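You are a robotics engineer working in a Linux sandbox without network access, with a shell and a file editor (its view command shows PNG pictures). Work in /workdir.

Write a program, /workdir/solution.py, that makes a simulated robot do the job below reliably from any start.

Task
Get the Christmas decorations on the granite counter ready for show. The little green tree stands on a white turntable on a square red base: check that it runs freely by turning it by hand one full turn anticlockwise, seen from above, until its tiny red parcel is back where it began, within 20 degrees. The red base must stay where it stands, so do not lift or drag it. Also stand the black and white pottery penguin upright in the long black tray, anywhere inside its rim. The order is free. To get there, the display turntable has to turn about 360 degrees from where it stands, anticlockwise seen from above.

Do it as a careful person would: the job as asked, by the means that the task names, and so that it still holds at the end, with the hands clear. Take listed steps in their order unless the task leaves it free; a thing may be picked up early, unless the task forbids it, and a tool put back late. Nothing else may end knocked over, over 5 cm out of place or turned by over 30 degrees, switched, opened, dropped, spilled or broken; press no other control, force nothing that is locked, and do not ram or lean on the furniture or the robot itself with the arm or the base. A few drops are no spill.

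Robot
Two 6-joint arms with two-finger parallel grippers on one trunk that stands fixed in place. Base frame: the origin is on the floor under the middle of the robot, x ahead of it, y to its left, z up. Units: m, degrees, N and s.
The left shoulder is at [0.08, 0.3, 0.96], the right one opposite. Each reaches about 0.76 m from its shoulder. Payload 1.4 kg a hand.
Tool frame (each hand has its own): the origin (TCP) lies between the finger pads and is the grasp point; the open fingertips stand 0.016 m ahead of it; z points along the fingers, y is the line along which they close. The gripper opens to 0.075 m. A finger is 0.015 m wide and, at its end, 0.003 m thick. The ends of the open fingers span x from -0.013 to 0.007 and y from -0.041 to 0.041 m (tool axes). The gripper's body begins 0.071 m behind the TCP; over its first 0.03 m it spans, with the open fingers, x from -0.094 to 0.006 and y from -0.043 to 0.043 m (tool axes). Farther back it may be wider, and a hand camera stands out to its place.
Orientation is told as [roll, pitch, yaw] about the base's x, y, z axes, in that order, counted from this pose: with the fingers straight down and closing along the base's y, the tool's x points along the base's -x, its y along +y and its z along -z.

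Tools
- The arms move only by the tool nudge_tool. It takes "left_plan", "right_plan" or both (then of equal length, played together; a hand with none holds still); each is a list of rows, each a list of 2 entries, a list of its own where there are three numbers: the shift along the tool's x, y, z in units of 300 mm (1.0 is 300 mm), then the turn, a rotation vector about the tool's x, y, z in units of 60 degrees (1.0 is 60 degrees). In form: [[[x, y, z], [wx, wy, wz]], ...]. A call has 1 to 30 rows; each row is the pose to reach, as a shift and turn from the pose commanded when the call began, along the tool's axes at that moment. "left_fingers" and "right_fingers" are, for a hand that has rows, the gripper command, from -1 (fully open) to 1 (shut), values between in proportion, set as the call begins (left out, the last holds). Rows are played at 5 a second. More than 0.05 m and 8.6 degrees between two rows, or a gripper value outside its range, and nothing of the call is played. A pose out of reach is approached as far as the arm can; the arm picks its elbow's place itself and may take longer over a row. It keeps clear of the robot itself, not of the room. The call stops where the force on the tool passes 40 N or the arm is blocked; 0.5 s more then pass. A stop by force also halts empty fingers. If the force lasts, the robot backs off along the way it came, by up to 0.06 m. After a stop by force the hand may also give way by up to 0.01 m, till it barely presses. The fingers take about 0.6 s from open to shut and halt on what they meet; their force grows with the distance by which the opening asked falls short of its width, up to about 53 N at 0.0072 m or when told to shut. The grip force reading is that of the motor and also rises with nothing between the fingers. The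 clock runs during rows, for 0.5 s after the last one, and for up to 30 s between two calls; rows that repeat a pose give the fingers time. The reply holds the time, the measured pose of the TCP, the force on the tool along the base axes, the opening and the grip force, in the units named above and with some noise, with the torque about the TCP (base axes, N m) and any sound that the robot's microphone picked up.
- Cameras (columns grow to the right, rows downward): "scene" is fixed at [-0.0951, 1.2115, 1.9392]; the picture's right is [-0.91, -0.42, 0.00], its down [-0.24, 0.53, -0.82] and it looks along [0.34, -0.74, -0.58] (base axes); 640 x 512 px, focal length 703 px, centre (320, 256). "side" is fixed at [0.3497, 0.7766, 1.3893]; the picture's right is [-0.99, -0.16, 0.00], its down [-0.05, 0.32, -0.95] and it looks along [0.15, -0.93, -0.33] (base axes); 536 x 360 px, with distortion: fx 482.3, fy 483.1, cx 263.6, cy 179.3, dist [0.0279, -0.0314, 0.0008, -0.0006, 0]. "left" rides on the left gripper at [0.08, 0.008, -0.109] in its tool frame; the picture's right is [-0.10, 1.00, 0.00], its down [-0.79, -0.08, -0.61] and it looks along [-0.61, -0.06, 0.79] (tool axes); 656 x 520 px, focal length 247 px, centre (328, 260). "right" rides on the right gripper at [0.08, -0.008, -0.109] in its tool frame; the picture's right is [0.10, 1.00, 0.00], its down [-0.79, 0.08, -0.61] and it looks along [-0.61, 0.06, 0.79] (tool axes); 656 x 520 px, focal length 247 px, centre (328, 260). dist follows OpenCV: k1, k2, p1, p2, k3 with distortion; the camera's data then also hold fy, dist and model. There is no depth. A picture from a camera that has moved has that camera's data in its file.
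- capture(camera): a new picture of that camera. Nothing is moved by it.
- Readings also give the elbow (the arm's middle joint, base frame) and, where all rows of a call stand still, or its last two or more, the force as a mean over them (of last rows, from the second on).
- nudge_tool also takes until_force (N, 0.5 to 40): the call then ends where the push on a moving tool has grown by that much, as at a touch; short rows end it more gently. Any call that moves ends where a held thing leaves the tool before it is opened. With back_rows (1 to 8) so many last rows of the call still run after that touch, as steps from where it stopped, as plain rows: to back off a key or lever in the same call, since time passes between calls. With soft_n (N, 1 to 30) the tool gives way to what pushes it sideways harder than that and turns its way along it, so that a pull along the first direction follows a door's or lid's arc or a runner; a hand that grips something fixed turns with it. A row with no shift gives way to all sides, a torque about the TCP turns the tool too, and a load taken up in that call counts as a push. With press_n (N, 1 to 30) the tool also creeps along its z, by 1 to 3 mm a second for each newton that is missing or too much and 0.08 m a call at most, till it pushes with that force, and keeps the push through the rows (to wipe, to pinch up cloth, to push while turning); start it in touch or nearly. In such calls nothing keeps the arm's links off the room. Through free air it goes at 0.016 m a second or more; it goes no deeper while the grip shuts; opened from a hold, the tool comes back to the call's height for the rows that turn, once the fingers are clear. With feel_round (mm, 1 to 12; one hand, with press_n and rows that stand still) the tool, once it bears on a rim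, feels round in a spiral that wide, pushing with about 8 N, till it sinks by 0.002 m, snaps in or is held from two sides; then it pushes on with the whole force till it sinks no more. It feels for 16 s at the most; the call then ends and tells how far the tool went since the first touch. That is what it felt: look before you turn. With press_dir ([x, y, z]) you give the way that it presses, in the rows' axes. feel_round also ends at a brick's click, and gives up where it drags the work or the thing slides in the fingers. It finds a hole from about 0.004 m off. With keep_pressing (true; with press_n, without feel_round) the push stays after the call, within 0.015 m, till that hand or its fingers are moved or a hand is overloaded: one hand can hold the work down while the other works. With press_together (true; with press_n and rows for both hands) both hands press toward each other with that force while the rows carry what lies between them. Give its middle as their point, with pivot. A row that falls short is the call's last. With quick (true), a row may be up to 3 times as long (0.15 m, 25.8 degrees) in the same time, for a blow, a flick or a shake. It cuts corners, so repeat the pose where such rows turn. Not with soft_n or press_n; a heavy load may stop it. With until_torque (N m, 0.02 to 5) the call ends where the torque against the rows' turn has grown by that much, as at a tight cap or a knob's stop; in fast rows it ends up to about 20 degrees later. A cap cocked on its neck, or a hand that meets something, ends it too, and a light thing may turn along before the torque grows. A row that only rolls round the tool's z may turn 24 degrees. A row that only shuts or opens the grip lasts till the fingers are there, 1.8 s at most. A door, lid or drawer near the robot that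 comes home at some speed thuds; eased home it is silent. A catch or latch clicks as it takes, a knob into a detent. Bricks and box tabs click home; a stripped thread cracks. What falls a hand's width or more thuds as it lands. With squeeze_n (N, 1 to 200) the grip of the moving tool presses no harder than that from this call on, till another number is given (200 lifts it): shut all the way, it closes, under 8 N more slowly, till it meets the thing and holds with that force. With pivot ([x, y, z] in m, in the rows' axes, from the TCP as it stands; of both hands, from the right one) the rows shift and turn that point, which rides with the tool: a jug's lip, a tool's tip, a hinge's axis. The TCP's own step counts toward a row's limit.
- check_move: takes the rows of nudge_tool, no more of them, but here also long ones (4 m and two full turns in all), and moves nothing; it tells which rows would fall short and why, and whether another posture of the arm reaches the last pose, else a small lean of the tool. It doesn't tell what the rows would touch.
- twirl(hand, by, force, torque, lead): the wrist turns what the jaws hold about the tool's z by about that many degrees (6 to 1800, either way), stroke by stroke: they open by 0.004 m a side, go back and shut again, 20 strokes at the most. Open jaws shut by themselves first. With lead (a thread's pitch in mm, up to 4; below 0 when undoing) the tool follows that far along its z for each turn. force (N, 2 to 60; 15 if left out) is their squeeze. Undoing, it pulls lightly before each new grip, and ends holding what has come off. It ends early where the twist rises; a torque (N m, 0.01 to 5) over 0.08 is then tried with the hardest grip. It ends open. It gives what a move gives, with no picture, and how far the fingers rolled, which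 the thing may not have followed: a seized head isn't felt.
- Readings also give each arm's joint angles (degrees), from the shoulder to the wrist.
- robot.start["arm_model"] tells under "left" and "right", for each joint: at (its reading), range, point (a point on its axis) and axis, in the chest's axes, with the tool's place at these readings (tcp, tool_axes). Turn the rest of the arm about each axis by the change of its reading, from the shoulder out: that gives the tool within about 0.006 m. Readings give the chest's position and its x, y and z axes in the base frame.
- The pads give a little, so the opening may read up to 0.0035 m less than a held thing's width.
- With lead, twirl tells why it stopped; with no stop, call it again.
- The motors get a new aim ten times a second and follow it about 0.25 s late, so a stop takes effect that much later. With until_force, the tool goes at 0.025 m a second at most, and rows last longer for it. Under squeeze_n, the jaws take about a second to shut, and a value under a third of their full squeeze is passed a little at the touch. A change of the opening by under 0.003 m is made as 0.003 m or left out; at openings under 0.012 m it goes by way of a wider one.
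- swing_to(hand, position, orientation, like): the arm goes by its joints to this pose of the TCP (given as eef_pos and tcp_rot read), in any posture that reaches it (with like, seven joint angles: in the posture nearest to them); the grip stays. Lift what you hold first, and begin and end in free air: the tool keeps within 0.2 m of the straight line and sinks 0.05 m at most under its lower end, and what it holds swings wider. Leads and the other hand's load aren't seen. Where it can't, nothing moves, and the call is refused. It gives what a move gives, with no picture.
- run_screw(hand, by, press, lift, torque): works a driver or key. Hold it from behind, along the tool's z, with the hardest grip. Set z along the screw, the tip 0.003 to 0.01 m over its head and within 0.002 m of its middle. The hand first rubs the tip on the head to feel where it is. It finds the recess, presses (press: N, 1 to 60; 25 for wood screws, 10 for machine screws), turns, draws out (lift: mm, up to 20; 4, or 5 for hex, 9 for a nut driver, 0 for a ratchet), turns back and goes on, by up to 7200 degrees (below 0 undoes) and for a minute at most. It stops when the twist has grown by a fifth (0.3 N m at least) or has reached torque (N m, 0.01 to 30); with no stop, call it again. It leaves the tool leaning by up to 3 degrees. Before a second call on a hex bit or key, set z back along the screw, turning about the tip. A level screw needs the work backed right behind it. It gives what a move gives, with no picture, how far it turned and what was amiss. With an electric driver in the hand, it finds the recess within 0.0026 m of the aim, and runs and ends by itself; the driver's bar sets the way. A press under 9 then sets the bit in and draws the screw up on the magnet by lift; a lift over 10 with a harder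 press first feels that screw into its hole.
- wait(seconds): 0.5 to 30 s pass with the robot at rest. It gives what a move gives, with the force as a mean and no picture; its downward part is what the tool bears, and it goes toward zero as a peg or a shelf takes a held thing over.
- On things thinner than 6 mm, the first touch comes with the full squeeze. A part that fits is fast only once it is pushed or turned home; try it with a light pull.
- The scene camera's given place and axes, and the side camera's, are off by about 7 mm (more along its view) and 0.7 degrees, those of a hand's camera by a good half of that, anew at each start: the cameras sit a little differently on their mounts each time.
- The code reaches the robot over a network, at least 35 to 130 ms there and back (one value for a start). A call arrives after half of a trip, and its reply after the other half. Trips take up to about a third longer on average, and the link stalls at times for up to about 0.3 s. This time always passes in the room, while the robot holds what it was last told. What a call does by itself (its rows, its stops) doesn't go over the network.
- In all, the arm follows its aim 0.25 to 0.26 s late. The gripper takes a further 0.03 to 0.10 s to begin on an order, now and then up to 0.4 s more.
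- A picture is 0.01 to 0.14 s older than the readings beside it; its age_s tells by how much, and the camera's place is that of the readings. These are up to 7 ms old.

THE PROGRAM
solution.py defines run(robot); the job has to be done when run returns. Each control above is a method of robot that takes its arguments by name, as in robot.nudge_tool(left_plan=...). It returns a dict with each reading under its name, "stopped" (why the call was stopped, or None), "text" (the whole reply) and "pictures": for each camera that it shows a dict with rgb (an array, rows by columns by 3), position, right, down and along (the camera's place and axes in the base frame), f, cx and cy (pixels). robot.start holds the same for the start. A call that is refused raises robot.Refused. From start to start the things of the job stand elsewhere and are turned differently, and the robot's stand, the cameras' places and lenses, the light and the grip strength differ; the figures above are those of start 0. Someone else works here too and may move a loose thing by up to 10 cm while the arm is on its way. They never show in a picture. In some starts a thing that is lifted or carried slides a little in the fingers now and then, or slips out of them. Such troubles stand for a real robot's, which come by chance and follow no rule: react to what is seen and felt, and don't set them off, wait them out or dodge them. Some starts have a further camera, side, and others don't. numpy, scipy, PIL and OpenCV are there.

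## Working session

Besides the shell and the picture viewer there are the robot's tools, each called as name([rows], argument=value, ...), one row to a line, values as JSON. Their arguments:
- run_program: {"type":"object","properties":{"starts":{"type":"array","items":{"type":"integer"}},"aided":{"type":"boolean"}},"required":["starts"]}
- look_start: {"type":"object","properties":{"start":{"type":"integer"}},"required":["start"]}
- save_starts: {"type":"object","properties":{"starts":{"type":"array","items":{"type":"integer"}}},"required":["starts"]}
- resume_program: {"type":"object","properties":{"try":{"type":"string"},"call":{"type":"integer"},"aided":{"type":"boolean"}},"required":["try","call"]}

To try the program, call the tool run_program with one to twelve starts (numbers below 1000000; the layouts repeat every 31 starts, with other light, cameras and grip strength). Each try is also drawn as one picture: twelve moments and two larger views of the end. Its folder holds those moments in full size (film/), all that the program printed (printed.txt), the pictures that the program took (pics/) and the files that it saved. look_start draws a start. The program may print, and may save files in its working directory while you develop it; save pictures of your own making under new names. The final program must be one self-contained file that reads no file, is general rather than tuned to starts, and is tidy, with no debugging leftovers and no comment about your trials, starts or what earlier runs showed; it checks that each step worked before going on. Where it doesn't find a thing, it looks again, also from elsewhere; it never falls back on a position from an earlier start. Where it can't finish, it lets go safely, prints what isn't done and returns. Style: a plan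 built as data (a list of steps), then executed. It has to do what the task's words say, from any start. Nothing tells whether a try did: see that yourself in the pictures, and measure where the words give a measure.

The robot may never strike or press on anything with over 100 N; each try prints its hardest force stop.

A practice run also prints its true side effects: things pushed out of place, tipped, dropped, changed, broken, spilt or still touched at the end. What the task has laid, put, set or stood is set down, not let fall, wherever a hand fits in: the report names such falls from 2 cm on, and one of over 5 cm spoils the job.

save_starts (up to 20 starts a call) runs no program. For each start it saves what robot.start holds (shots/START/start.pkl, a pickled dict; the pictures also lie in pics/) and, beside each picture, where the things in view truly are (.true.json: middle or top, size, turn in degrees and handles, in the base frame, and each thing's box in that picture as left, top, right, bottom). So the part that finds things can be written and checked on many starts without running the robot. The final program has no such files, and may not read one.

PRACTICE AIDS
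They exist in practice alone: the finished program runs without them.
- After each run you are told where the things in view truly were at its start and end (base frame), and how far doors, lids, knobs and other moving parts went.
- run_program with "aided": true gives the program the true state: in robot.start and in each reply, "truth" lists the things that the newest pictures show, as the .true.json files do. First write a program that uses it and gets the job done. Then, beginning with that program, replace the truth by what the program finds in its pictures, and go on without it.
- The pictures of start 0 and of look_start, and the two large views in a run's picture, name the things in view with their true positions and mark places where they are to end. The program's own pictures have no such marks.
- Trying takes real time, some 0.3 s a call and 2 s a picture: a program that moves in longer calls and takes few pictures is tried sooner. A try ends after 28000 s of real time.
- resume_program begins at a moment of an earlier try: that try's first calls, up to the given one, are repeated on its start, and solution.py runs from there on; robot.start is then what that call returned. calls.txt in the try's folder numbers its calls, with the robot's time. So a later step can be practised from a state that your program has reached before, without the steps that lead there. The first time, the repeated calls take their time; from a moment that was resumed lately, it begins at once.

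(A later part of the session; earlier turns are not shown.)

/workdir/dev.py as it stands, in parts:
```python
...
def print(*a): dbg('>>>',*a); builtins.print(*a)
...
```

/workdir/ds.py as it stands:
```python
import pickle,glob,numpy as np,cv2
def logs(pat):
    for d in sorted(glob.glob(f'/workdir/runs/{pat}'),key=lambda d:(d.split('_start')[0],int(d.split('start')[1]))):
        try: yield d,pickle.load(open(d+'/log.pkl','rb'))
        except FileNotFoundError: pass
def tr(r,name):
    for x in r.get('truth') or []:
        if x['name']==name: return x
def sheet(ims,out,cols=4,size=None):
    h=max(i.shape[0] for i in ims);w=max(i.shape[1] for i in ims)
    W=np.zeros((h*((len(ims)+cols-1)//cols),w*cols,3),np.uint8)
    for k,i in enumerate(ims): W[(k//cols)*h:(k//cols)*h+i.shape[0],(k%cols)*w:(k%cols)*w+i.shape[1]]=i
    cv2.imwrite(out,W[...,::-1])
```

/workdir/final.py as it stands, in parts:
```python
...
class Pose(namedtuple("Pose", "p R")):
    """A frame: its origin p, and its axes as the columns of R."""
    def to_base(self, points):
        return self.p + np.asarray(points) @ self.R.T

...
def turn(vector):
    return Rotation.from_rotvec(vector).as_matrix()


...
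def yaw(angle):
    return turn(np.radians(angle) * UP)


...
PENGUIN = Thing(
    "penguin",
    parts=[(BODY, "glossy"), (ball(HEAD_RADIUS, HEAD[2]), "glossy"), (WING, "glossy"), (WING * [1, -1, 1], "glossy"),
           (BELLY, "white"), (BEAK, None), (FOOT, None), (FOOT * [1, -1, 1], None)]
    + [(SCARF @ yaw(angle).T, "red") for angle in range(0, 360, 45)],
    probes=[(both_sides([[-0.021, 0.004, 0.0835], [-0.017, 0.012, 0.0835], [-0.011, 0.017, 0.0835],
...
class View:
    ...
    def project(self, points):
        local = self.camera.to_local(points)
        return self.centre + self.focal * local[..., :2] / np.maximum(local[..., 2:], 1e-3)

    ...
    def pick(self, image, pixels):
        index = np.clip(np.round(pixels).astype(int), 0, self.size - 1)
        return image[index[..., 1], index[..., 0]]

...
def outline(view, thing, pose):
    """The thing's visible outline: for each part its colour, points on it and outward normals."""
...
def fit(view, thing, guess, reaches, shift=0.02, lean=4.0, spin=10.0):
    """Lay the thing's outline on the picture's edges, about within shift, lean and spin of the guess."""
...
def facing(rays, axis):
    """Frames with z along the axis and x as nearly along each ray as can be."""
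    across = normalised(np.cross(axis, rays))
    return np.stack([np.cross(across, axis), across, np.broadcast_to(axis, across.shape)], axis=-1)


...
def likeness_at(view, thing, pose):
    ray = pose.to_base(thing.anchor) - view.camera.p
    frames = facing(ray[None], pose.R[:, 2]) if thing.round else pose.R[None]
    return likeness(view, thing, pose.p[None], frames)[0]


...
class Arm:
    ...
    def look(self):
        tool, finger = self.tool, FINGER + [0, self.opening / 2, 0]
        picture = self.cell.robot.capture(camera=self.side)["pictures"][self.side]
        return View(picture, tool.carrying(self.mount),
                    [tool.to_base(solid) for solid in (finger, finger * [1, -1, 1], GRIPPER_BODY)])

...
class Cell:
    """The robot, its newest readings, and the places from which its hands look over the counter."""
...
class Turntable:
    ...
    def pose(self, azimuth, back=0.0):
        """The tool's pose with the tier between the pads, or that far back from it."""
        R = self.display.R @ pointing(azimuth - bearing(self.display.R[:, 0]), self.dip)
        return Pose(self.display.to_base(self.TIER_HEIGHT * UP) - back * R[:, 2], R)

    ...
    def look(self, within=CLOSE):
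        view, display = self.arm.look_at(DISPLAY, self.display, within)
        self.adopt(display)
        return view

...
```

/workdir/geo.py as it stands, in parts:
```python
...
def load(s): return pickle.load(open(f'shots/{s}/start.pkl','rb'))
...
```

```bash
cd /workdir && grep -h "GRASP" runs/06[5-9]*/out.txt runs/07[0-3]*/out.txt | awk '$6>25' | cut -c5-95 | sort | uniq | head -40; cat off.py; cat > k5.py <<'E'
import pickle,cv2
exec(open('final.py').read())
np.set_printoptions(precision=4,suppress=True,linewidth=170)
d='runs/086_start6'
class R: start=pickle.load(open(d+'/start.pkl','rb'))
cell=Cell(R); LOG=pickle.load(open(d+'/log.pkl','rb'))
ims=[]
for step,side,r,n in LOG:
    if n in (11,24,37):
        arm=getattr(cell,side); cell.readings=r
        class B:
            def capture(s,camera): return r
        cell.robot=B(); v=arm.look()
        exp=Pose(np.array([0.7691,-0.004,0.916]),turn([0,-.04,0])@yaw(-143-90))
        for wide in ((),(20,14)):
            s=fit(v,PENGUIN,exp,wide+(9,6,4,3,2,2)); print(n,s.pose.p,round(s.quality,2),round(likeness_at(v,PENGUIN,s.pose),2))
        im=v.rgb.astype(np.uint8)[...,::-1].copy()
        for c,pts,nn in outline(v,PENGUIN,s.pose):
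            for q in v.project(s.pose.to_base(pts)): cv2.circle(im,tuple(int(x) for x in q),1,(0,255,0),-1)
        fr=facing((s.pose.to_base(PENGUIN.anchor)-v.camera.p)[None],s.pose.R[:,2])[0]
        print([ (c,w,np.round(v.pick(v.colours[c],v.project(s.pose.p+p@fr.T)).mean(),2)) for p,c,w in PENGUIN.probes])
        ims.append(np.vstack([cv2.rotate(im,cv2.ROTATE_180)[150:520,120:540],cv2.rotate(np.dstack([v.colours['pied'],v.colours['pied'],v.colours['red']])*255,cv2.ROTATE_180).astype(np.uint8)[150:520,120:540]]))
cv2.imwrite('pics/q1.png',np.hstack(ims))
E
python k5.py
```

```text
GRASP left az -12 dip 39 short 0.006 gaps [  3. 150.  83.   9. 112. 236. 137.  56.] sides (
GRASP left az -18 dip 47 short 0.012 gaps [  9. 151. -27.  10. 119. 242.  12.  61.] sides (
GRASP left az -24 dip 43 short 0 gaps [ -1. 135.  52.  10. 119. 240. 112.  61.] sides (0.03
GRASP left az -6 dip 39 short 0.004 gaps [  3. 157.  83.   7. 111. 234. 138.  55.] sides (0
GRASP left az 0 dip 43 short 0.009 gaps [  8. 166.  55.   7. 119. 243. 109.  57.] sides (0.
GRASP left az 0 dip 43 short 0.012 gaps [ 10. 167.  78.   9. 119. 243. 134.  57.] sides (0.
GRASP right az -12 dip 52 short 0.006 gaps [ 11. 138.  58.   7. 117. 177. 140.  71.] sides 
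GRASP right az -30 dip 65 short 0.012 gaps [  5. 180.  67.  12. 131. 204. 111.  59.] sides 
GRASP right az -36 dip 65 short 0.012 gaps [  5. 174.  58.  11. 130. 204. 104.  59.] sides 
GRASP right az -6 dip 47 short 0.009 gaps [ 10. 146.  41.  11. 117. 220. 121.  57.] sides (
GRASP right az -6 dip 47 short 0.009 gaps [ 10. 149.  41.  10. 117. 219. 120.  57.] sides (
GRASP right az 0 dip 52 short 0.006 gaps [  9.  91.  80.  10. 124. 124. 166.  62.] sides (0
GRASP right az 0 dip 52 short 0.009 gaps [  9.  94.  80.  14. 120. 118. 168.  61.] sides (0
GRASP right az 0 dip 52 short 0.009 gaps [ 10.  92.  78.  11. 124. 125. 164.  62.] sides (0
GRASP right az 0 dip 52 short 0.012 gaps [ 12.  94.  84.  15. 121. 120. 169.  62.] sides (0
GRASP right az 12 dip 65 short 0.006 gaps [ 10. 283. 164.  32. 119. 319.  80.  57.] sides (
GRASP right az 18 dip 65 short 0.012 gaps [ 10. 287. 165.  37. 116. 319.  78.  57.] sides (
GRASP right az 18 dip 72 short 0.006 gaps [ 10. 283. 152.  24. 119. 319.  80.  57.] sides (
GRASP right az 24 dip 35 short 0.012 gaps [ 10. 188.  69.   4. 116. 236. 129.  59.] sides (
GRASP right az 24 dip 35 short 0.012 gaps [ 11. 193.  70.   4. 117. 240. 130.  59.] sides (
GRASP right az 30 dip 31 short 0.009 gaps [ -8. 292.  42.  17. 120. 251.  19.  59.] sides (
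GRASP right az 30 dip 31 short 0.009 gaps [ -9. 292.  37.  18. 120. 251.   9.  59.] sides (
GRASP right az 30 dip 65 short 0.009 gaps [ 12. 204. 147.  30. 124. 156. 126.  64.] sides (
GRASP right az 30 dip 72 short 0.012 gaps [ 10. 288. 149.  27. 117. 318.  76.  57.] sides (
GRASP right az 42 dip 58 short 0 gaps [  3. 259. 117.  15. 129. 209.  61.  59.] sides (0.02
GRASP right az 42 dip 58 short 0.006 gaps [  2. 266. 126.  22. 130. 214.  63.  59.] sides (
GRASP right az 42 dip 58 short 0.009 gaps [ 10. 221. 145.  38. 124. 157. 124.  64.] sides (
GRASP right az 42 dip 65 short 0.012 gaps [ -3. 255. 126.  20. 131. 209.  72.  59.] sides (
GRASP right az 42 dip 65 short 0.012 gaps [ -4. 252. 125.  19. 130. 206.  71.  59.] sides (
GRASP right az 6 dip 52 short 0.009 gaps [ -2. 245.  52.  19. 126. 237.  13.  62.] sides (0
GRASP right az 6 dip 52 short 0.009 gaps [ -5. 245.  49.  22. 120. 233.  -3.  60.] sides (0
GRASP right az 6 dip 58 short 0.012 gaps [ 11. 152.  51.  12. 118. 178. 148.  71.] sides (0
import sys,time
from ds import *
exec(''.join(open(f'/workdir/src/{n}.py').read() for n in('a_geometry','b_things','c_vision')))
np.set_printoptions(precision=4,suppress=True,linewidth=170)
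def toolpose(r,h): return Pose(np.array(r[h+'_eef_pos']),tool_axes(r[h+'_tcp_rot']))
def cals(st): return {h:calibrate(st['pictures'][h],toolpose(st,h),st[h+'_width']) for h in('left','right')}
def mkview(r,h,cal):
    T=toolpose(r,h); w=r[h+'_width']; f=FINGER+[0,w/2,0]
    v=View(r['pictures'][h],Pose(T.to_base(cal.p),T.R@cal.R),[T.to_base(s) for s in(f,f*[1,-1,1],GRIPPER_BODY)]); v.tool=T; return v
def draw(v,items,size=400,pad=25,full=False):
    U=[v.project(p.to_base(s)) for th,p in items if p is not None for _,s,_ in outline(v,th,p)]
    U=np.vstack(U) if U else np.array([[0,0],[656,520.]])
    c=(U.min(0)+U.max(0))/2; h=(U.max(0)-U.min(0)).max()/2+pad
    if full: c=np.array([328,260]);h=328
    k=size/2/h
    im=cv2.warpAffine(v.rgb,np.array([[k,0,size/2-k*c[0]],[0,k,size/2-k*c[1]]]),(size,size),flags=cv2.INTER_LINEAR)
    im=(255*(np.clip(im,0,255)/255)**.7).astype(np.uint8)
    for u in U: cv2.circle(im,tuple(np.round((u-c)*k+size/2).astype(int)),1 if k>1.5 else 0,(0,255,255),-1)
    return np.ascontiguousarray(im[::-1,::-1])
NAMES={'tree display':'turning tree display','penguin':'pottery penguin','tray':'long black tray'}
11 [ 0.7723 -0.0032  0.9153] 0.63 0.07
11 [ 0.7727 -0.0034  0.9153] 0.63 0.07
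[('red', True, np.float32(0.91)), ('red', False, np.float32(0.0)), ('red', False, np.float32(0.0)), ('pied', True, np.float32(1.0)), ('pied', True, np.float32(1.0)), ('pied', False, np.float32(1.0))]
24 [ 0.7732 -0.0035  0.9153] 0.55 0.07
24 [ 0.7834 -0.0045  0.9164] 0.51 0.07
[('red', True, np.float32(0.89)), ('red', False, np.float32(0.18)), ('red', False, np.float32(0.0)), ('pied', True, np.float32(0.96)), ('pied', True, np.float32(1.0)), ('pied', False, np.float32(1.0))]
37 [ 0.7745 -0.0015  0.9162] 0.78 0.44
37 [ 0.7747 -0.0016  0.9163] 0.79 0.43
[('red', True, np.float32(0.86)), ('red', False, np.float32(0.0)), ('red', False, np.float32(0.0)), ('pied', True, np.float32(1.0)), ('pied', True, np.float32(0.75)), ('pied', False, np.float32(0.4))]
```

View /workdir/pics/q1.png

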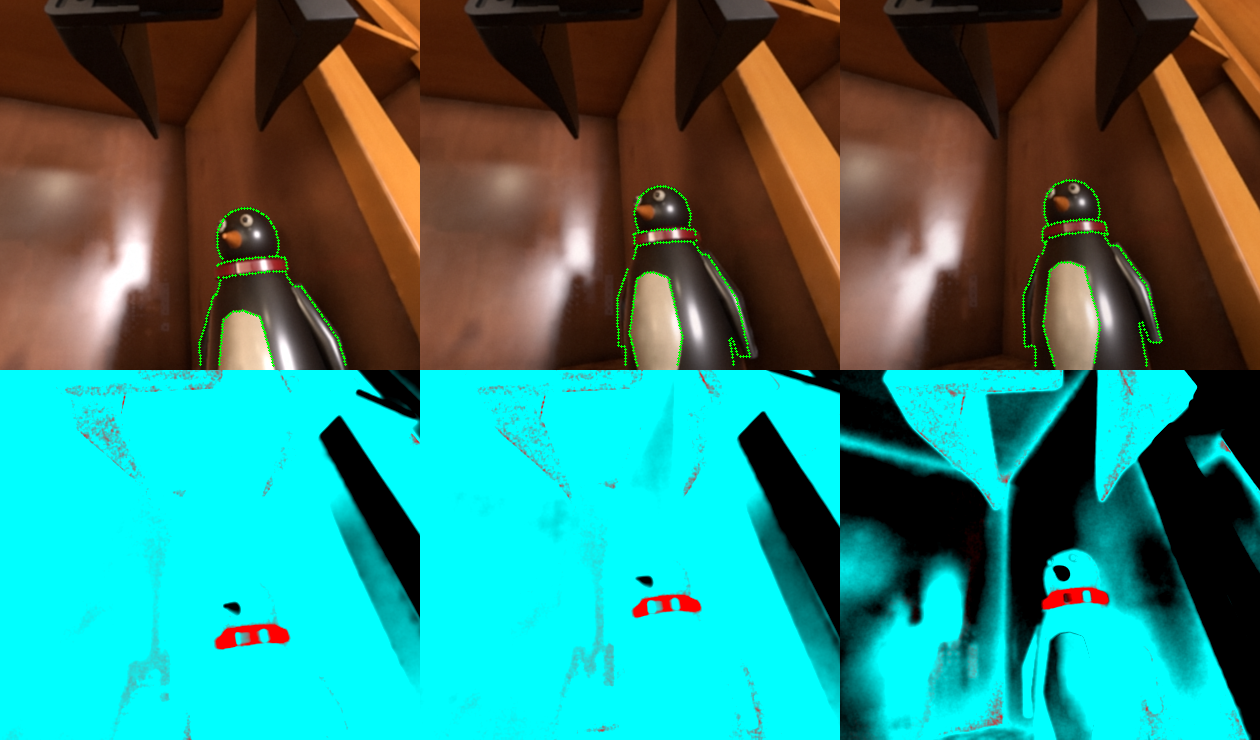

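```bash
cd /workdir; ls; cat mk.sh; cat resume_from.txt; wc -l src/*
```

```text
__pycache__
c1.py
c2.py
c3.py
c4.py
c5.py
c6.py
c7.py
c8.py
c9.py
crops.py
dev.py
dims.py
dr.py
ds.py
e1.py
e2.py
e3.py
f1.py
f2.py
f3.py
f4.py
f5.py
f6.py
f7.py
final.py
fing.py
fviews.pkl
fviews2.pkl
geo.py
gs.py
j1.py
j2.py
k1.py
k2.py
k3.py
k4.py
k5.py
kin.py
lg.sh
m1.py
mk.sh
mont.py
off.py
p1.py
p2.py
p3.pkl
p3.py
p4.py
p5.py
p6.py
pc.py
pd.py
pics
pmodel.pkl
post.py
pviews.pkl
pviews2.pkl
r1.py
r2.py
r3.py
r4.py
r5.py
r6.py
r7.py
resume_from.txt
runs
shots
solution.py
sposes.pkl
src
src_v1
src_v10
src_v11
src_v12
src_v13
src_v2
src_v3
src_v4
src_v5
src_v6
src_v7
src_v8
src_v9
st.py
start0
summ.py
sviews.pkl
t1.py
t2.py
t3.py
t4.py
t5.py
t6.py
t7.py
t8.py
t9.py
td.py
v1.py
v10.py
v11.py
v12.py
v13.py
v14.py
v15.py
v16.py
v2.py
v3.py
v4.py
v5.py
v6.py
v7.py
v8.py
v9.pkl
v9.py
vis.py
w1.py
w2.py
w3.pkl
w3.py
w4.py
x1.py
x10.py
x11.py
x12.py
x13.py
x14.py
x15.py
x16.py
x17.py
x2.py
x3.py
x5.py
x6.py
x7.py
x8.py
x9.py
xlib.py
xx.py
zoom.py
cd /workdir; cat src/[a-g]_*.py > final.py; cat final.py dev.py $1 > solution.py; python -m py_compile solution.py
053_start3 109.7
053_start11 102.8
053_start12 104.7
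053_start1 118.3
053_start9 140.9
040_start234 60.5
048_start67 160.8
038_start228 166.9
042_start234 60.1
046_start243 230.2
036_start88 51.4
020_start6 55.2
073_start254 158.1
040_start231 62.1
073_start262 191.5
082_start1013 59.6
  122 src/a_geometry.py
  112 src/b_things.py
  293 src/c_vision.py
  182 src/d_arm.py
  114 src/e_turn.py
  372 src/f_penguin.py
   45 src/g_plan.py
 1240 total
```

```bash
cd /workdir; cat src/a_geometry.py src/b_things.py src/c_vision.py
```

```text
"""Turn the little tree's turntable once round and stand the penguin in the tray.

The arm's own readings are only good to a few centimetres, so every contact is guided by the
camera on the same hand: the outline of each thing's shape is fitted to its picture.
Lengths are in metres and angles in degrees.
"""
from collections import namedtuple
from itertools import takewhile

import cv2
import numpy as np
from scipy.ndimage import map_coordinates
from scipy.optimize import least_squares
from scipy.spatial.transform import Rotation


class Trouble(Exception):
    """A step did not have the result that it should have."""


# ---------------------------------------------------------------- geometry

UP = np.array([0.0, 0.0, 1.0])
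FINGERS_DOWN = np.diag([-1.0, 1.0, -1.0])
PER_DEGREE = 0.005      # the shift that counts as much as a turn by one degree


class Pose(namedtuple("Pose", "p R")):
    """A frame: its origin p, and its axes as the columns of R."""

    def to_base(self, points):
        return self.p + np.asarray(points) @ self.R.T

    def to_local(self, points):
        return (np.asarray(points) - self.p) @ self.R

    def shifted(self, by):
        return Pose(self.p + by, self.R)

    def toward(self, other, share):
        return Pose(self.p + share * (other.p - self.p), turn(share * turn_between(self.R, other.R)) @ self.R)

    def distance(self, other):
        return max(np.linalg.norm(other.p - self.p), PER_DEGREE * np.degrees(np.linalg.norm(turn_between(self.R, other.R))))

    def carrying(self, inner):
        """The pose of something whose pose in this frame is `inner`."""
        return Pose(self.to_base(inner.p), self.R @ inner.R)

    def inverse(self):
        return Pose(-self.p @ self.R, self.R.T)

    def squared(self):
        """The frame, turned about its own z axis to face the way that the robot does."""
        return Pose(self.p, self.R @ yaw(-bearing(self.R[:, 0])))


def turn(vector):
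    return Rotation.from_rotvec(vector).as_matrix()


def turn_between(first, second):
    return Rotation.from_matrix(second @ first.T).as_rotvec()


def yaw(angle):
    return turn(np.radians(angle) * UP)


def heading(angle):
    return np.array([np.cos(np.radians(angle)), np.sin(np.radians(angle)), 0.0])


def bearing(vector):
    return np.degrees(np.arctan2(vector[1], vector[0]))


def wrap(angle):
    return (angle + 180) % 360 - 180


def normalised(vectors):
    return vectors / (np.linalg.norm(vectors, axis=-1, keepdims=True) + 1e-12)


def tool_axes(angles):
    return Rotation.from_euler("xyz", angles, degrees=True).as_matrix() @ FINGERS_DOWN


def pointing(azimuth, dip):
    """Tool axes with the fingers toward azimuth, dip below the level, and the camera beneath."""
    return tool_axes([0, dip - 90, azimuth])


def banked(azimuth, roll):
    """The axes ahead, aside and up, facing azimuth and rolled about the first."""
    return yaw(azimuth) @ turn(np.radians([roll, 0, 0]))


def lathe(profile, corners=36):
    spokes = np.array([heading(a) for a in np.arange(corners) * 360 / corners])
    return np.vstack([radius * spokes + height * UP for radius, height in profile])


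def rounded_plate(half_x, half_y, radius, height):
    corners = lathe([(radius, height)], 16) @ yaw(11.25).T
    return corners + np.sign(corners) * [half_x - radius, half_y - radius, 0]


def ball(radius, height):
    angles = np.radians(np.linspace(-90, 90, 17))
    return lathe(zip(radius * np.cos(angles), height + radius * np.sin(angles)), 24)


def grid(xs, ys, zs):
    return np.array([[x, y, z] for x in xs for y in ys for z in zs], float)


def both_sides(points):
    return np.vstack([points, np.asarray(points) * [1, -1, 1]])


# ---------------------------------------------------------------- what the things look like

# parts:  convex pieces, each with the colour in which its outline shows; on one axis, later ones hide earlier ones
# probes: points that must (True) or must not (False) have a colour; those of a round thing
#         are given with x along the line of sight
# anchor: a point that has the first probes' colour, and the pixel stride of the search for it
# repeat: the turn about its axis after which the thing's outline is the same again
# blocks: boxes, by two opposite corners, that the hand has to keep out of
Thing = namedtuple("Thing", "name parts probes anchor stride round repeat blocks")

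COUNTER_HEIGHT = 0.934
COUNTER_TOP = grid(np.linspace(0.58, 0.8, 16), np.linspace(-0.3, 0.5, 60), [COUNTER_HEIGHT])

DISC_TOP = 0.0578
DISC = lathe([(0.055, 0.052), (0.055, DISC_TOP)], 48)
CONES = [(0.0328, 0.0696, 0.125), (0.026, 0.0997, 0.1435), (0.0173, 0.1276, 0.160)]  # radius, foot, tip
TREE = [lathe([(radius, foot), (0, tip)], 48) for radius, foot, tip in CONES]
RED_BASE = np.vstack([rounded_plate(0.0594, 0.0594, 0.003, 0.0082), rounded_plate(0.0594, 0.0594, 0.003, 0.047),
                      rounded_plate(0.0585, 0.0585, 0.0021, 0.0491), rounded_plate(0.0565, 0.0565, 0.0005, 0.05)])
DISPLAY = Thing(
    "tree display",
    parts=[(RED_BASE, "red"), (DISC, "white")] + [(cone, "green") for cone in TREE],
    probes=[(both_sides([[0, 0.021, 0.076], [0, 0.008, 0.085], [0, 0.015, 0.105], [0, 0.008, 0.133]]), "green", True),
            (both_sides([[0, 0.042, 0.085], [0, 0.034, 0.11], [0, 0.023, 0.14], [0, 0.004, 0.175]]), "green", False),
            (grid([-0.058], [-0.04, 0, 0.04], [0.015, 0.035]), "red", True),
            (grid([-0.046], [-0.012, 0, 0.012], [DISC_TOP]), "red", False),
            (grid([-0.046], [-0.012, 0, 0.012], [DISC_TOP]), "green", False)],
    anchor=[0, 0, 0.09], stride=4, round=True, repeat=90,
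    blocks=[([-half, -half, 0], [half, half, top]) for half, top in ((0.072, 0.08), (0.042, 0.12), (0.028, 0.17))])

# The parcels' corners, in the turntable's frame with the red one on its x axis.
PARCELS = {"red": grid([0.0315, 0.045], [-0.006, 0.006], [DISC_TOP, 0.0695]),
           "gold": grid([-0.028, -0.018], [0.030, 0.040], [DISC_TOP, 0.0665])}

# The penguin faces along its x axis.
HEAD_RADIUS = 0.0202
HEAD = np.array([0, 0, 0.1008])
BEAK_TIP = np.array([0.033, 0, 0.0995])
BEAK = np.vstack([grid([0.02], [-0.004, 0.004], [0.0955, 0.1035]), BEAK_TIP])
BODY = lathe([(0.0225, 0), (0.0278, 0.008), (0.0295, 0.02), (0.0303, 0.04), (0.0278, 0.055), (0.0254, 0.068), (0.0189, 0.083)])
BELLY = both_sides([[0.0252, 0.0102, 0.0626], [0.0276, 0.015, 0.0387], [0.0293, 0.0079, 0.0204],
                    [0.0279, 0.003, 0.0656], [0.0338, 0.003, 0.0403], [0.0305, 0.003, 0.0193]])
WING = np.vstack([lathe([(1, 0)], 8) * size + middle for size, middle in (
    ([0.0027, 0.002, 0], [0, 0.0258, 0.0735]), ([0.0033, 0.0013, 0], [0, 0.038, 0.0512]),
    ([0.0027, 0.0029, 0], [0, 0.0365, 0.028]))])
FOOT = grid([0.014, 0.036], [0.005, 0.02], [0.0015, 0.0065])
SCARF = lathe([(0.0224, 0.081), (0.0224, 0.0881), (0.017, 0.0881)], 24).reshape(3, 24, 3)[:, :4].reshape(-1, 3)
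PENGUIN = Thing(
    "penguin",
    parts=[(BODY, "glossy"), (ball(HEAD_RADIUS, HEAD[2]), "glossy"), (WING, "glossy"), (WING * [1, -1, 1], "glossy"),
           (BELLY, "white"), (BEAK, None), (FOOT, None), (FOOT * [1, -1, 1], None)]
    + [(SCARF @ yaw(angle).T, "red") for angle in range(0, 360, 45)],
    probes=[(both_sides([[-0.021, 0.004, 0.0835], [-0.017, 0.012, 0.0835], [-0.011, 0.017, 0.0835],
                         [-0.006, 0.0195, 0.0845]]), "red", True),
            (both_sides([[0, 0.025, 0.0845], [0, 0.028, 0.0845]]), "red", False),
            (both_sides([[-0.022, 0.01, 0.071], [-0.016, 0.006, 0.098]]), "red", False),
            (both_sides([[0, 0.012, 0.1], [0, 0.007, 0.112]]), "pied", True),
            (grid([0], [-0.018, 0, 0.018], [0.02, 0.035, 0.05]), "pied", True),
            (both_sides([[0, 0.004, 0.131], [0, 0.021, 0.12], [0, 0.028, 0.1], [0, 0.035, 0.085],
                         [0, 0.046, 0.06], [0, 0.04, 0.015]]), "pied", False)],
    anchor=[-0.021, 0, 0.0835], stride=2, round=True, repeat=360, blocks=[])

# Lying in the black tray it has next to no outline, and is known by its scarf, belly, feet and beak.
FALLEN_PENGUIN = PENGUIN._replace(
    name="fallen penguin",
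    parts=[(points, colour or "orange") for points, colour in PENGUIN.parts],
    blocks=[([-0.033, -0.036, 0], [0.036, 0.036, 0.06])])

TRAY_FLOOR, TRAY_RIM = 0.004, 0.022
TRAY_INSIDE = np.array([0.193, 0.053])
TRAY = Thing(
    "tray",
    parts=[(np.vstack([rounded_plate(0.194, 0.055, 0.014, 0.001), rounded_plate(0.2, 0.06, 0.02, 0.02),
                       rounded_plate(0.2, 0.06, 0.02, TRAY_RIM)]), "black")],
    probes=[(grid(np.linspace(-0.15, 0.15, 5), [-0.025, 0.025], [0.011]), "black", True),
            (grid(np.linspace(-0.18, 0.18, 7), [-0.05, 0.05], [0.011]), "black", True),
            (grid([-0.185, 0.185], [-0.04, 0, 0.04], [0.011]), "black", True),
            (grid(np.linspace(-0.18, 0.18, 9), [-0.09], [0.011]), "black", False),
            (grid(np.linspace(-0.18, 0.18, 9), [0.09], [0.011]), "black", False),
            (grid([-0.23, 0.23], [-0.04, 0, 0.04], [0.011]), "black", False)],
    anchor=[0, 0, 0.011], stride=7, round=False, repeat=180,
    blocks=[([-1, -1, -1], [1, 1, 0]), ([-0.2, -0.06, 0], [0.2, 0.06, TRAY_FLOOR]),
            ([-0.208, -0.068, 0], [0.208, -0.045, TRAY_RIM]), ([-0.208, 0.045, 0], [0.208, 0.068, TRAY_RIM]),
            ([-0.208, -0.068, 0], [-0.185, 0.068, TRAY_RIM]), ([0.185, -0.068, 0], [0.208, 0.068, TRAY_RIM])])

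# The front of an upright that divides the shelves behind the tray; its x axis points into them.
POST_SIDE = 0.0235
POST = Thing(
    "shelves' post",
    parts=[(grid([0], [-POST_SIDE, POST_SIDE], [0, 0.32]), "wood")],
    probes=[(grid([0], [-0.016, 0, 0.016], [0.008, 0.02, 0.04, 0.08, 0.14, 0.2]), "wood", True),
            (grid([0], [-0.034], [0.015, 0.05, 0.09, 0.14, 0.2]), "wood", False),
            (grid([0], [0.034], [0.015, 0.05, 0.09, 0.14, 0.2]), "wood", False),
            (grid([0], [-0.016, 0, 0.016], [-0.008, -0.02]), "wood", False)],
    anchor=[0, 0, 0.04], stride=4, round=False, repeat=360, blocks=[([-0.008, -POST_SIDE, 0], [0.3, POST_SIDE, 0.4])])

# A finger's outline as its hand's camera sees it, in the tool frame with the gripper shut.
FINGER_EDGE = np.array([[-0.0399, 0, -0.0348], [-0.0177, 0, 0.0001], [-0.0049, 0, 0.0144], [0.0053, 0, 0.0142],
                        [0.0069, 0.0021, 0.0133], [0.0084, 0.0061, -0.0159], [0.0089, 0.0202, -0.0508]])
FINGER = np.vstack([FINGER_EDGE, grid([-0.06, 0.011], [0, 0.028], [-0.062])])
GRIPPER_BODY = grid([-0.094, 0.012], [-0.045, 0.045], [-0.058, -0.14])
PAD = np.array([-0.003, 0, 0.001])      # the middle of the finger pads
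PAD_CORNER = FINGER_EDGE[3]             # their foremost corner on the camera's side

# The hand as balls, each a middle and a radius: one finger of the shut gripper;
# body, wrist and camera; and the camera's line of sight to what is between the fingers.
FINGER_BALLS = np.array([[0, 0, 0.012, 0.004], [0, 0, -0.002, 0.005], [0, 0, -0.016, 0.007],
                         [-0.008, 0, -0.033, 0.013], [-0.015, 0, -0.051, 0.02], [-0.015, 0, -0.062, 0.02]])
BODY_BALLS = np.array([[-0.04, 0, -0.09, 0.048], [-0.03, 0, -0.16, 0.05], [-0.03, 0, -0.23, 0.05], [0.085, 0, -0.115, 0.02]])
SIGHT_BALLS = np.linspace([0.07, 0, -0.095, 0.003], [0.03, 0, -0.03, 0.012], 4)


# ---------------------------------------------------------------- seeing

Sighting = namedtuple("Sighting", "pose quality length")     # the share of the outline that fits, and its length


def ramp(values, low, high):
    return np.clip((values - low) / (high - low), 0, 1)


class View:
    """A picture, taken from a camera whose axes are the picture's right, down and along."""

    def __init__(self, picture, camera, in_front=()):
        self.camera = camera
        self.focal = picture["f"]
        self.centre = np.array([picture["cx"], picture["cy"]]) - 0.5
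        self.rgb = np.asarray(picture["rgb"])[..., :3].astype(np.float32)
        self.size = np.array(self.rgb.shape[1::-1])
        self.hidden = cv2.dilate(self.silhouette(in_front), np.ones((7, 7), np.uint8)) > 0
        r, g, b = cv2.split(cv2.GaussianBlur(self.rgb, (0, 0), 0.7))
        log_r, log_g, log_b = np.log([r + 10, g + 10, b + 10])
        granite = self.project(COUNTER_TOP)
        granite = granite[self.shows(granite)]
        warmth, wood = (tint / max(np.percentile(self.pick(tint, granite) if len(granite) > 30 else tint, 60), 10)
                        for tint in (r - b, (r + g) / 2 - b / 2))
        white = ramp(b / np.median(g[~self.hidden]), 1.3, 2.2) * ramp(log_b - log_r, -0.65, -0.45)
        red, green = ramp(log_r - 2 * log_g + log_b, 0.2, 0.55), ramp(log_g - log_r, 0, 0.2)
        black = ramp(warmth, 0.85, 0.5) * (1 - green)
        self.colours = {"red": red, "green": green, "black": black, "pied": np.maximum(black, white) * (1 - red),
                        "wood": ramp(cv2.GaussianBlur(wood, (0, 0), 1.5), 1.2, 1.7),
                        "gold": ramp(log_g - log_b, 0.35, 0.6) * ramp(log_r - log_g, -0.1, 0.05)}
        self.contrasts = {"red": [np.maximum(r - 2 * g + b, 0)], "green": [np.maximum(2 * g - r - b, 0)], "white": [b],
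                          "grey": [b - r], "orange": [r - b], "black": [40 * ramp(warmth, 0.95, 0.35)], "wood": [30 * wood],
                          "glossy": [np.maximum(70 * ramp(warmth, 1.3, 0), 50 * white), -25 * log_r]}

    def project(self, points):
        local = self.camera.to_local(points)
        return self.centre + self.focal * local[..., :2] / np.maximum(local[..., 2:], 1e-3)

    def rays(self, pixels):
        return normalised(np.column_stack([(pixels - self.centre) / self.focal, np.ones(len(pixels))]) @ self.camera.R.T)

    def silhouette(self, solids):
        mask = np.zeros(self.size[::-1], np.uint8)
        for solid in solids:
            cv2.fillConvexPoly(mask, cv2.convexHull(np.round(self.project(solid)).astype(np.int32)), 1)
        return mask

    def pick(self, image, pixels):
        index = np.clip(np.round(pixels).astype(int), 0, self.size - 1)
        return image[index[..., 1], index[..., 0]]

    def shows(self, pixels, border=0):
        return ((pixels > border) & (pixels < self.size - 1 - border)).all(-1) & ~self.pick(self.hidden, pixels)

    def edges(self, colour, pixels, normals, reach):
        """Where the colour falls off most within reach along each normal, and how steeply."""
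        steps = np.arange(-reach - 2.5, reach + 2.51, 0.5)
        line = pixels[:, None] + steps[:, None] * normals[:, None]
        values = [map_coordinates(image, [line[..., 1], line[..., 0]], order=1, mode="nearest") for image in self.contrasts[colour]]
        kernel = np.array([0.3, 0.7, 1, 1, 0, -1, -1, -0.7, -0.3]) / 3
        fall = np.lib.stride_tricks.sliding_window_view(values, len(kernel), axis=-1).dot(kernel).max(0)
        steps = steps[4:-4]
        best = np.argmax((fall * np.exp(-0.5 * (steps / (1.5 * reach)) ** 2))[:, 1:-1], axis=1) + 1
        before, peak, after = (fall[np.arange(len(pixels)), best + k] for k in (-1, 0, 1))
        offset = steps[best] + 0.5 * np.clip(0.5 * (before - after) / np.minimum(before - 2 * peak + after, -1e-6), -1, 1)
        return pixels + normals * offset[:, None], peak


def calibrate(picture, tool, opening):
    """The hand camera's true pose in the tool frame, from where the open fingers appear in it."""
    axes = Rotation.from_matrix(np.array([picture[key] for key in ("right", "down", "along")]).T).as_matrix()
    view = View(picture, Pose(tool.to_local(picture["position"]), tool.R.T @ axes))
    counts = [14, 5, 3, 2, 7, 16]
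    points = np.vstack([a + (b - a) * (np.arange(n)[:, None] + 0.5) / n
                        for a, b, n in zip(FINGER_EDGE, FINGER_EDGE[1:], counts)])
    points = both_sides(points + [0, opening / 2, 0])
    tangents = both_sides(np.repeat(np.diff(FINGER_EDGE, axis=0), counts, axis=0))
    outward = np.repeat([1, -1], sum(counts))[:, None]
    spread = np.repeat([0.006, 0.012], 3)

    def seen(model, change):
        return view.project(Pose(change[:3], turn(change[3:])).to_base(model))

    change = np.zeros(6)
    for reach in (22, 16, 10, 6, 4, 3, 2, 2):
        pixels = seen(points, change)
        normals = normalised(seen(points + 0.01 * tangents, change) - pixels)[:, ::-1] * [1, -1] * outward
        targets, strength = view.edges("grey", pixels, normals, reach)
        clear = strength > 15
        change = least_squares(lambda x: np.r_[((seen(points, x) - targets) * normals).sum(1)[clear], x / spread],
                               change, loss="cauchy", f_scale=0.3 * reach, x_scale=1e-3).x
    if np.mean(clear & (np.linalg.norm(targets - pixels, axis=1) < 1)) < 0.5:
        return view.camera
    fingers = Pose(change[:3], turn(change[3:]))
    return Pose(fingers.to_local(view.camera.p), fingers.R.T @ view.camera.R)


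def outline(view, thing, pose):
    """The thing's visible outline: for each part its colour, points on it and outward normals."""
    eye = pose.to_local(view.camera.p)
    parts = sorted(thing.parts, key=lambda part: round(part[0].mean(0) @ np.minimum(eye, [np.inf, np.inf, 0]), 6))
    labels = np.full(view.size[::-1], -1, np.int8)
    hulls = []
    for k, (points, _) in enumerate(parts):
        pixels = np.clip(view.project(pose.to_base(points)), -3000, 3000)
        order = cv2.convexHull(pixels.astype(np.float32), returnPoints=False)[:, 0]
        cv2.fillConvexPoly(labels, np.round(pixels[order] * 16).astype(np.int32), k, shift=4)
        hulls.append((points[order], pixels[order]))
    for k, (points, corners) in enumerate(hulls):
        colour = parts[k][1]
        sides = np.roll(corners, -1, axis=0) - corners
        lengths = np.linalg.norm(sides, axis=1) + 1e-9
        starts = np.r_[0, np.cumsum(lengths)]
        marks = np.arange(1.5, starts[-1], 3.0)
        side = np.searchsorted(starts, marks, "right") - 1
        share = ((marks - starts[side]) / lengths[side])[:, None]
        samples = points[side] + share * (np.roll(points, -1, axis=0) - points)[side]
        pixels = view.project(pose.to_base(samples))
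        normals = normalised(sides[side])[:, ::-1] * [1, -1]
        normals *= np.sign(((pixels - corners.mean(0)) * normals).sum(1))[:, None]
        beyond = view.pick(labels, pixels + 2 * normals)
        alike = [i for i, part in enumerate(parts) if part[1] == colour]
        keep = (view.shows(pixels, 4) & (view.pick(labels, pixels - 1.5 * normals) == k)
                & (beyond < k) & ~np.isin(beyond, alike))
        if colour and keep.any():
            yield colour, samples[keep], normals[keep]


def fit(view, thing, guess, reaches, shift=0.02, lean=4.0, spin=10.0):
    """Lay the thing's outline on the picture's edges, about within shift, lean and spin of the guess."""
    spread = np.r_[np.broadcast_to(shift, 3), np.radians([lean, lean, spin])]
    change, quality = np.zeros(6), 0.0

    def posed(x):
        return Pose(guess.p + x[:3], guess.R @ turn(x[3:]))

    def misfit(x):
        return ((view.project(posed(x).to_base(points)) - targets) * normals).sum(1)

    for reach in reaches:
        found = [(samples, out, *view.edges(colour, view.project(posed(change).to_base(samples)), out, reach))
                 for colour, samples, out in outline(view, thing, posed(change))]
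        if sum(len(part[0]) for part in found) < 20:
            return Sighting(guess, 0.0, 0.0)
        points, normals, targets, strength = (np.concatenate(column) for column in zip(*found))
        clear = strength > 6
        for _ in range(4):
            error = misfit(change)
            slope = np.stack([(misfit(change + 1e-6 * e) - error) / 1e-6 for e in np.eye(6)], axis=1)
            weight = clear / (1 + (error / (0.3 * reach)) ** 2) / max(1, 0.5 * reach) ** 2
            change = change - np.linalg.solve(slope.T @ (weight[:, None] * slope) + np.diag(spread ** -2.0),
                                              slope.T @ (weight * error) + change / spread ** 2)
        quality = np.mean(clear & (np.abs(error) < 1.5))
    return Sighting(posed(change), quality, len(points) * np.linalg.norm(view.camera.to_local(posed(change).to_base(thing.anchor))))


def facing(rays, axis):
    """Frames with z along the axis and x as nearly along each ray as can be."""
    across = normalised(np.cross(axis, rays))
    return np.stack([np.cross(across, axis), across, np.broadcast_to(axis, across.shape)], axis=-1)


def likeness(view, thing, origins, frames):
    """From 0 to 1 for each pose: how well the colours at the thing's probes agree."""
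    score = np.ones(len(origins))
    for k, (points, colour, wanted) in enumerate(thing.probes):
        pixels = view.project(origins[:, None] + points @ frames.transpose(0, 2, 1))
        shown = view.shows(pixels)
        agree = view.pick(view.colours[colour], pixels)
        agree = np.where(shown, agree if wanted else 1 - agree, 0.3 if k == 0 else 0.6)
        score *= agree.mean(1)
    return score


def likeness_at(view, thing, pose):
    ray = pose.to_base(thing.anchor) - view.camera.p
    frames = facing(ray[None], pose.R[:, 2]) if thing.round else pose.R[None]
    return likeness(view, thing, pose.p[None], frames)[0]


def candidates(view, thing, near, within):
    """The few poses on the counter whose colours agree best."""
    usable = (view.colours[thing.probes[0][1]] > 0.5) & ~view.hidden
    rays = view.rays(np.argwhere(usable[::thing.stride, ::thing.stride])[:, ::-1] * thing.stride)
    ranges = 0.09 * 1.05 ** np.arange(44)
    anchors = view.camera.p + rays[:, None] * ranges[:, None]
    ray, step = np.nonzero((np.abs(anchors[..., 2] - thing.anchor[2] - COUNTER_HEIGHT) < 0.025 + 0.08 * ranges)
                           & (np.linalg.norm((anchors - near)[..., :2], axis=-1) < within + 0.03))
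    if not len(ray):
        return []
    choices = [facing(rays[ray], UP)] if thing.round else \
        [np.broadcast_to(yaw(a), (len(ray), 3, 3)) for a in range(0, thing.repeat, 10)]
    origins = [anchors[ray, step] - frames @ thing.anchor for frames in choices]
    scores = np.concatenate([likeness(view, thing, *each) for each in zip(origins, choices)])
    origins, frames, best = np.concatenate(origins), np.concatenate(choices), []
    while len(best) < 3 and scores.max() > 0.12:
        k = np.argmax(scores)
        best.append(Pose(origins[k], frames[k]))
        scores[np.linalg.norm(origins - origins[k], axis=1) < 0.03] = 0
    return best


def merit(sighting):
    return sighting.length * sighting.quality ** 2


def track(view, thing, expected, within):
    """The pose of a thing that is turned as expected but may seem shifted, going by its outline alone."""
    shifts = grid(*[np.linspace(-0.6, 0.6, 3) * within] * 3)
    best = max((fit(view, thing, expected.shifted(shift), (14, 9, 6, 4, 3, 2, 2), lean=2, spin=4) for shift in shifts), key=merit)
    if best.quality < 0.26:
        raise Trouble(f"the {thing.name} is no longer where it was")
    return best.pose


def follow(view, thing, expected, quality=0.3, **leeway):
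    """The thing's pose if it is very nearly where it is expected, or None."""
    sighting = max((fit(view, thing, expected, wide + (9, 6, 4, 3, 2, 2), **leeway) for wide in ((), (20, 14))),
                   key=lambda s: s.quality)
    return sighting.pose if sighting.quality > quality and likeness_at(view, thing, sighting.pose) > 0.12 else None


def find(view, thing, near=UP, within=np.inf):
    """The thing's pose, sought all over the picture or within a distance of a point, or None."""
    trials = [(spin, (10, 7, 5, 3, 2)) for spin in range(0, thing.repeat, 30)] if thing.round else \
        [(0, wide + (9, 6, 4, 3, 2)) for wide in ((), (16, 12))]
    sightings = [fit(view, thing, Pose(pose.p, pose.R @ yaw(spin)), reaches, spin=15)
                 for pose in candidates(view, thing, near, within) for spin, reaches in trials]
    sightings = [s for s in sightings if s.quality > 0.4 and likeness_at(view, thing, s.pose) > 0.15]
    if not sightings:
        return None
    return max(sightings, key=lambda s: merit(s) * likeness_at(view, thing, s.pose)).pose


def parcel_angle(view, display):
    """The red parcel's bearing on the display, from both parcels against the disc and the tree, or None."""
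    tree = view.silhouette([display.to_base(cone) for cone in TREE]) > 0
    backdrop = cv2.erode(view.silhouette([display.to_base(DISC)]) | tree, np.ones((3, 3), np.uint8)) & ~view.hidden
    eye = display.to_local(view.camera.p)
    angles = np.arange(0, 360, 1.5)
    score = np.zeros(len(angles))
    for colour, parcel in PARCELS.items():
        before = (backdrop * (2 * view.colours[colour] - 1)).astype(np.float32)
        behind = before * ~tree
        for k, angle in enumerate(angles):
            corners = parcel @ yaw(angle).T
            middle = corners.mean(0)
            evidence = before if (eye - middle)[:2] @ middle[:2] > 0 else behind
            mask = view.silhouette([display.to_base(corners)])
            score[k] += cv2.mean(evidence, mask)[0] * cv2.countNonZero(mask)
    if score.max() < 0.15 * (0.012 * view.focal / np.linalg.norm(eye)) ** 2:
        return None
    best = angles[np.argmax(score)]
    offsets = wrap(angles - best)
    return best + np.average(offsets, weights=np.maximum(score - 0.8 * score.max(), 0) * (abs(offsets) < 30))


def standing_on(view, penguin, plane, height):
    """The penguin fitted anew as standing at a height in the plane's frame, which fixes its range."""
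    eye, head = plane.to_local(view.camera.p), plane.to_local(penguin.to_base(HEAD))
    foot = eye + (head - eye) * (height + HEAD[2] - eye[2]) / (head[2] - eye[2]) - HEAD
    guess = Pose(plane.to_base(foot), plane.R @ yaw(bearing(plane.R.T @ penguin.R[:, 0])))
    return fit(view, PENGUIN, guess, (4, 3, 2, 2), shift=(0.02, 0.02, 0.001), lean=1).pose


def lying_by(view, tray):
    """The penguin lying in or by the tray, or None; it is sought in every direction from the largest patches of scarf."""
    _, _, sizes, patches = cv2.connectedComponentsWithStats(((view.colours["red"] > 0.5) & ~view.hidden).astype(np.uint8))
    eye, rays = tray.to_local(view.camera.p), view.rays(patches) @ tray.R
    ranges = (0.05 - eye[2]) / rays[:, 2]
    scarves, areas = eye + rays * ranges[:, None], sizes[:, cv2.CC_STAT_AREA] * (ranges / view.focal) ** 2
    likely = (ranges > 0) & (areas < 0.001) & np.all(np.abs(scarves[:, :2]) < [0.22, 0.15], axis=1)
    frames = [(scarves[k], facing(rays[k], heading(angle)))
              for k in sorted(np.flatnonzero(likely), key=areas.item)[-3:] for angle in range(0, 360, 20)]
    guesses = [tray.carrying(Pose(scarf - R @ PENGUIN.anchor, R @ yaw(spin))) for scarf, R in frames for spin in range(0, 360, 40)]
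    rough = sorted((fit(view, FALLEN_PENGUIN, guess, (10, 6, 4), shift=0.01, lean=8, spin=15) for guess in guesses), key=merit)
    fine = [fit(view, FALLEN_PENGUIN, sighting.pose, (9, 6, 4, 3, 2, 2), lean=8, spin=15) for sighting in rough[-12:]]
    fine = [sighting for sighting in fine if sighting.quality > 0.52]
    return max(fine, key=merit).pose if fine else None


def post_near(view, counter, point):
    """The upright on the counter within a hand's length of the point, or None; in doubt, it is taken to be the nearer."""
    sightings = []
    for ahead in np.linspace(-0.12, 0.12, 9):
        feet = counter.to_base(counter.to_local(point) * [1, 1, 0] + grid([ahead], np.arange(-0.15, 0.15, 0.005), [0]))
        guess = Pose(feet[np.argmax(likeness(view, POST, feet, np.broadcast_to(counter.R, (len(feet), 3, 3))))], counter.R)
        sightings.append(fit(view, POST, guess, (9, 6, 4, 3, 2, 2), shift=(0.02, 0.02, 0.001), lean=2, spin=1))
    best = max(sightings, key=lambda s: s.quality - 2 * s.pose.p[0])
    return best.pose if best.quality > 0.7 and likeness_at(view, POST, best.pose) > 0.15 else None
```

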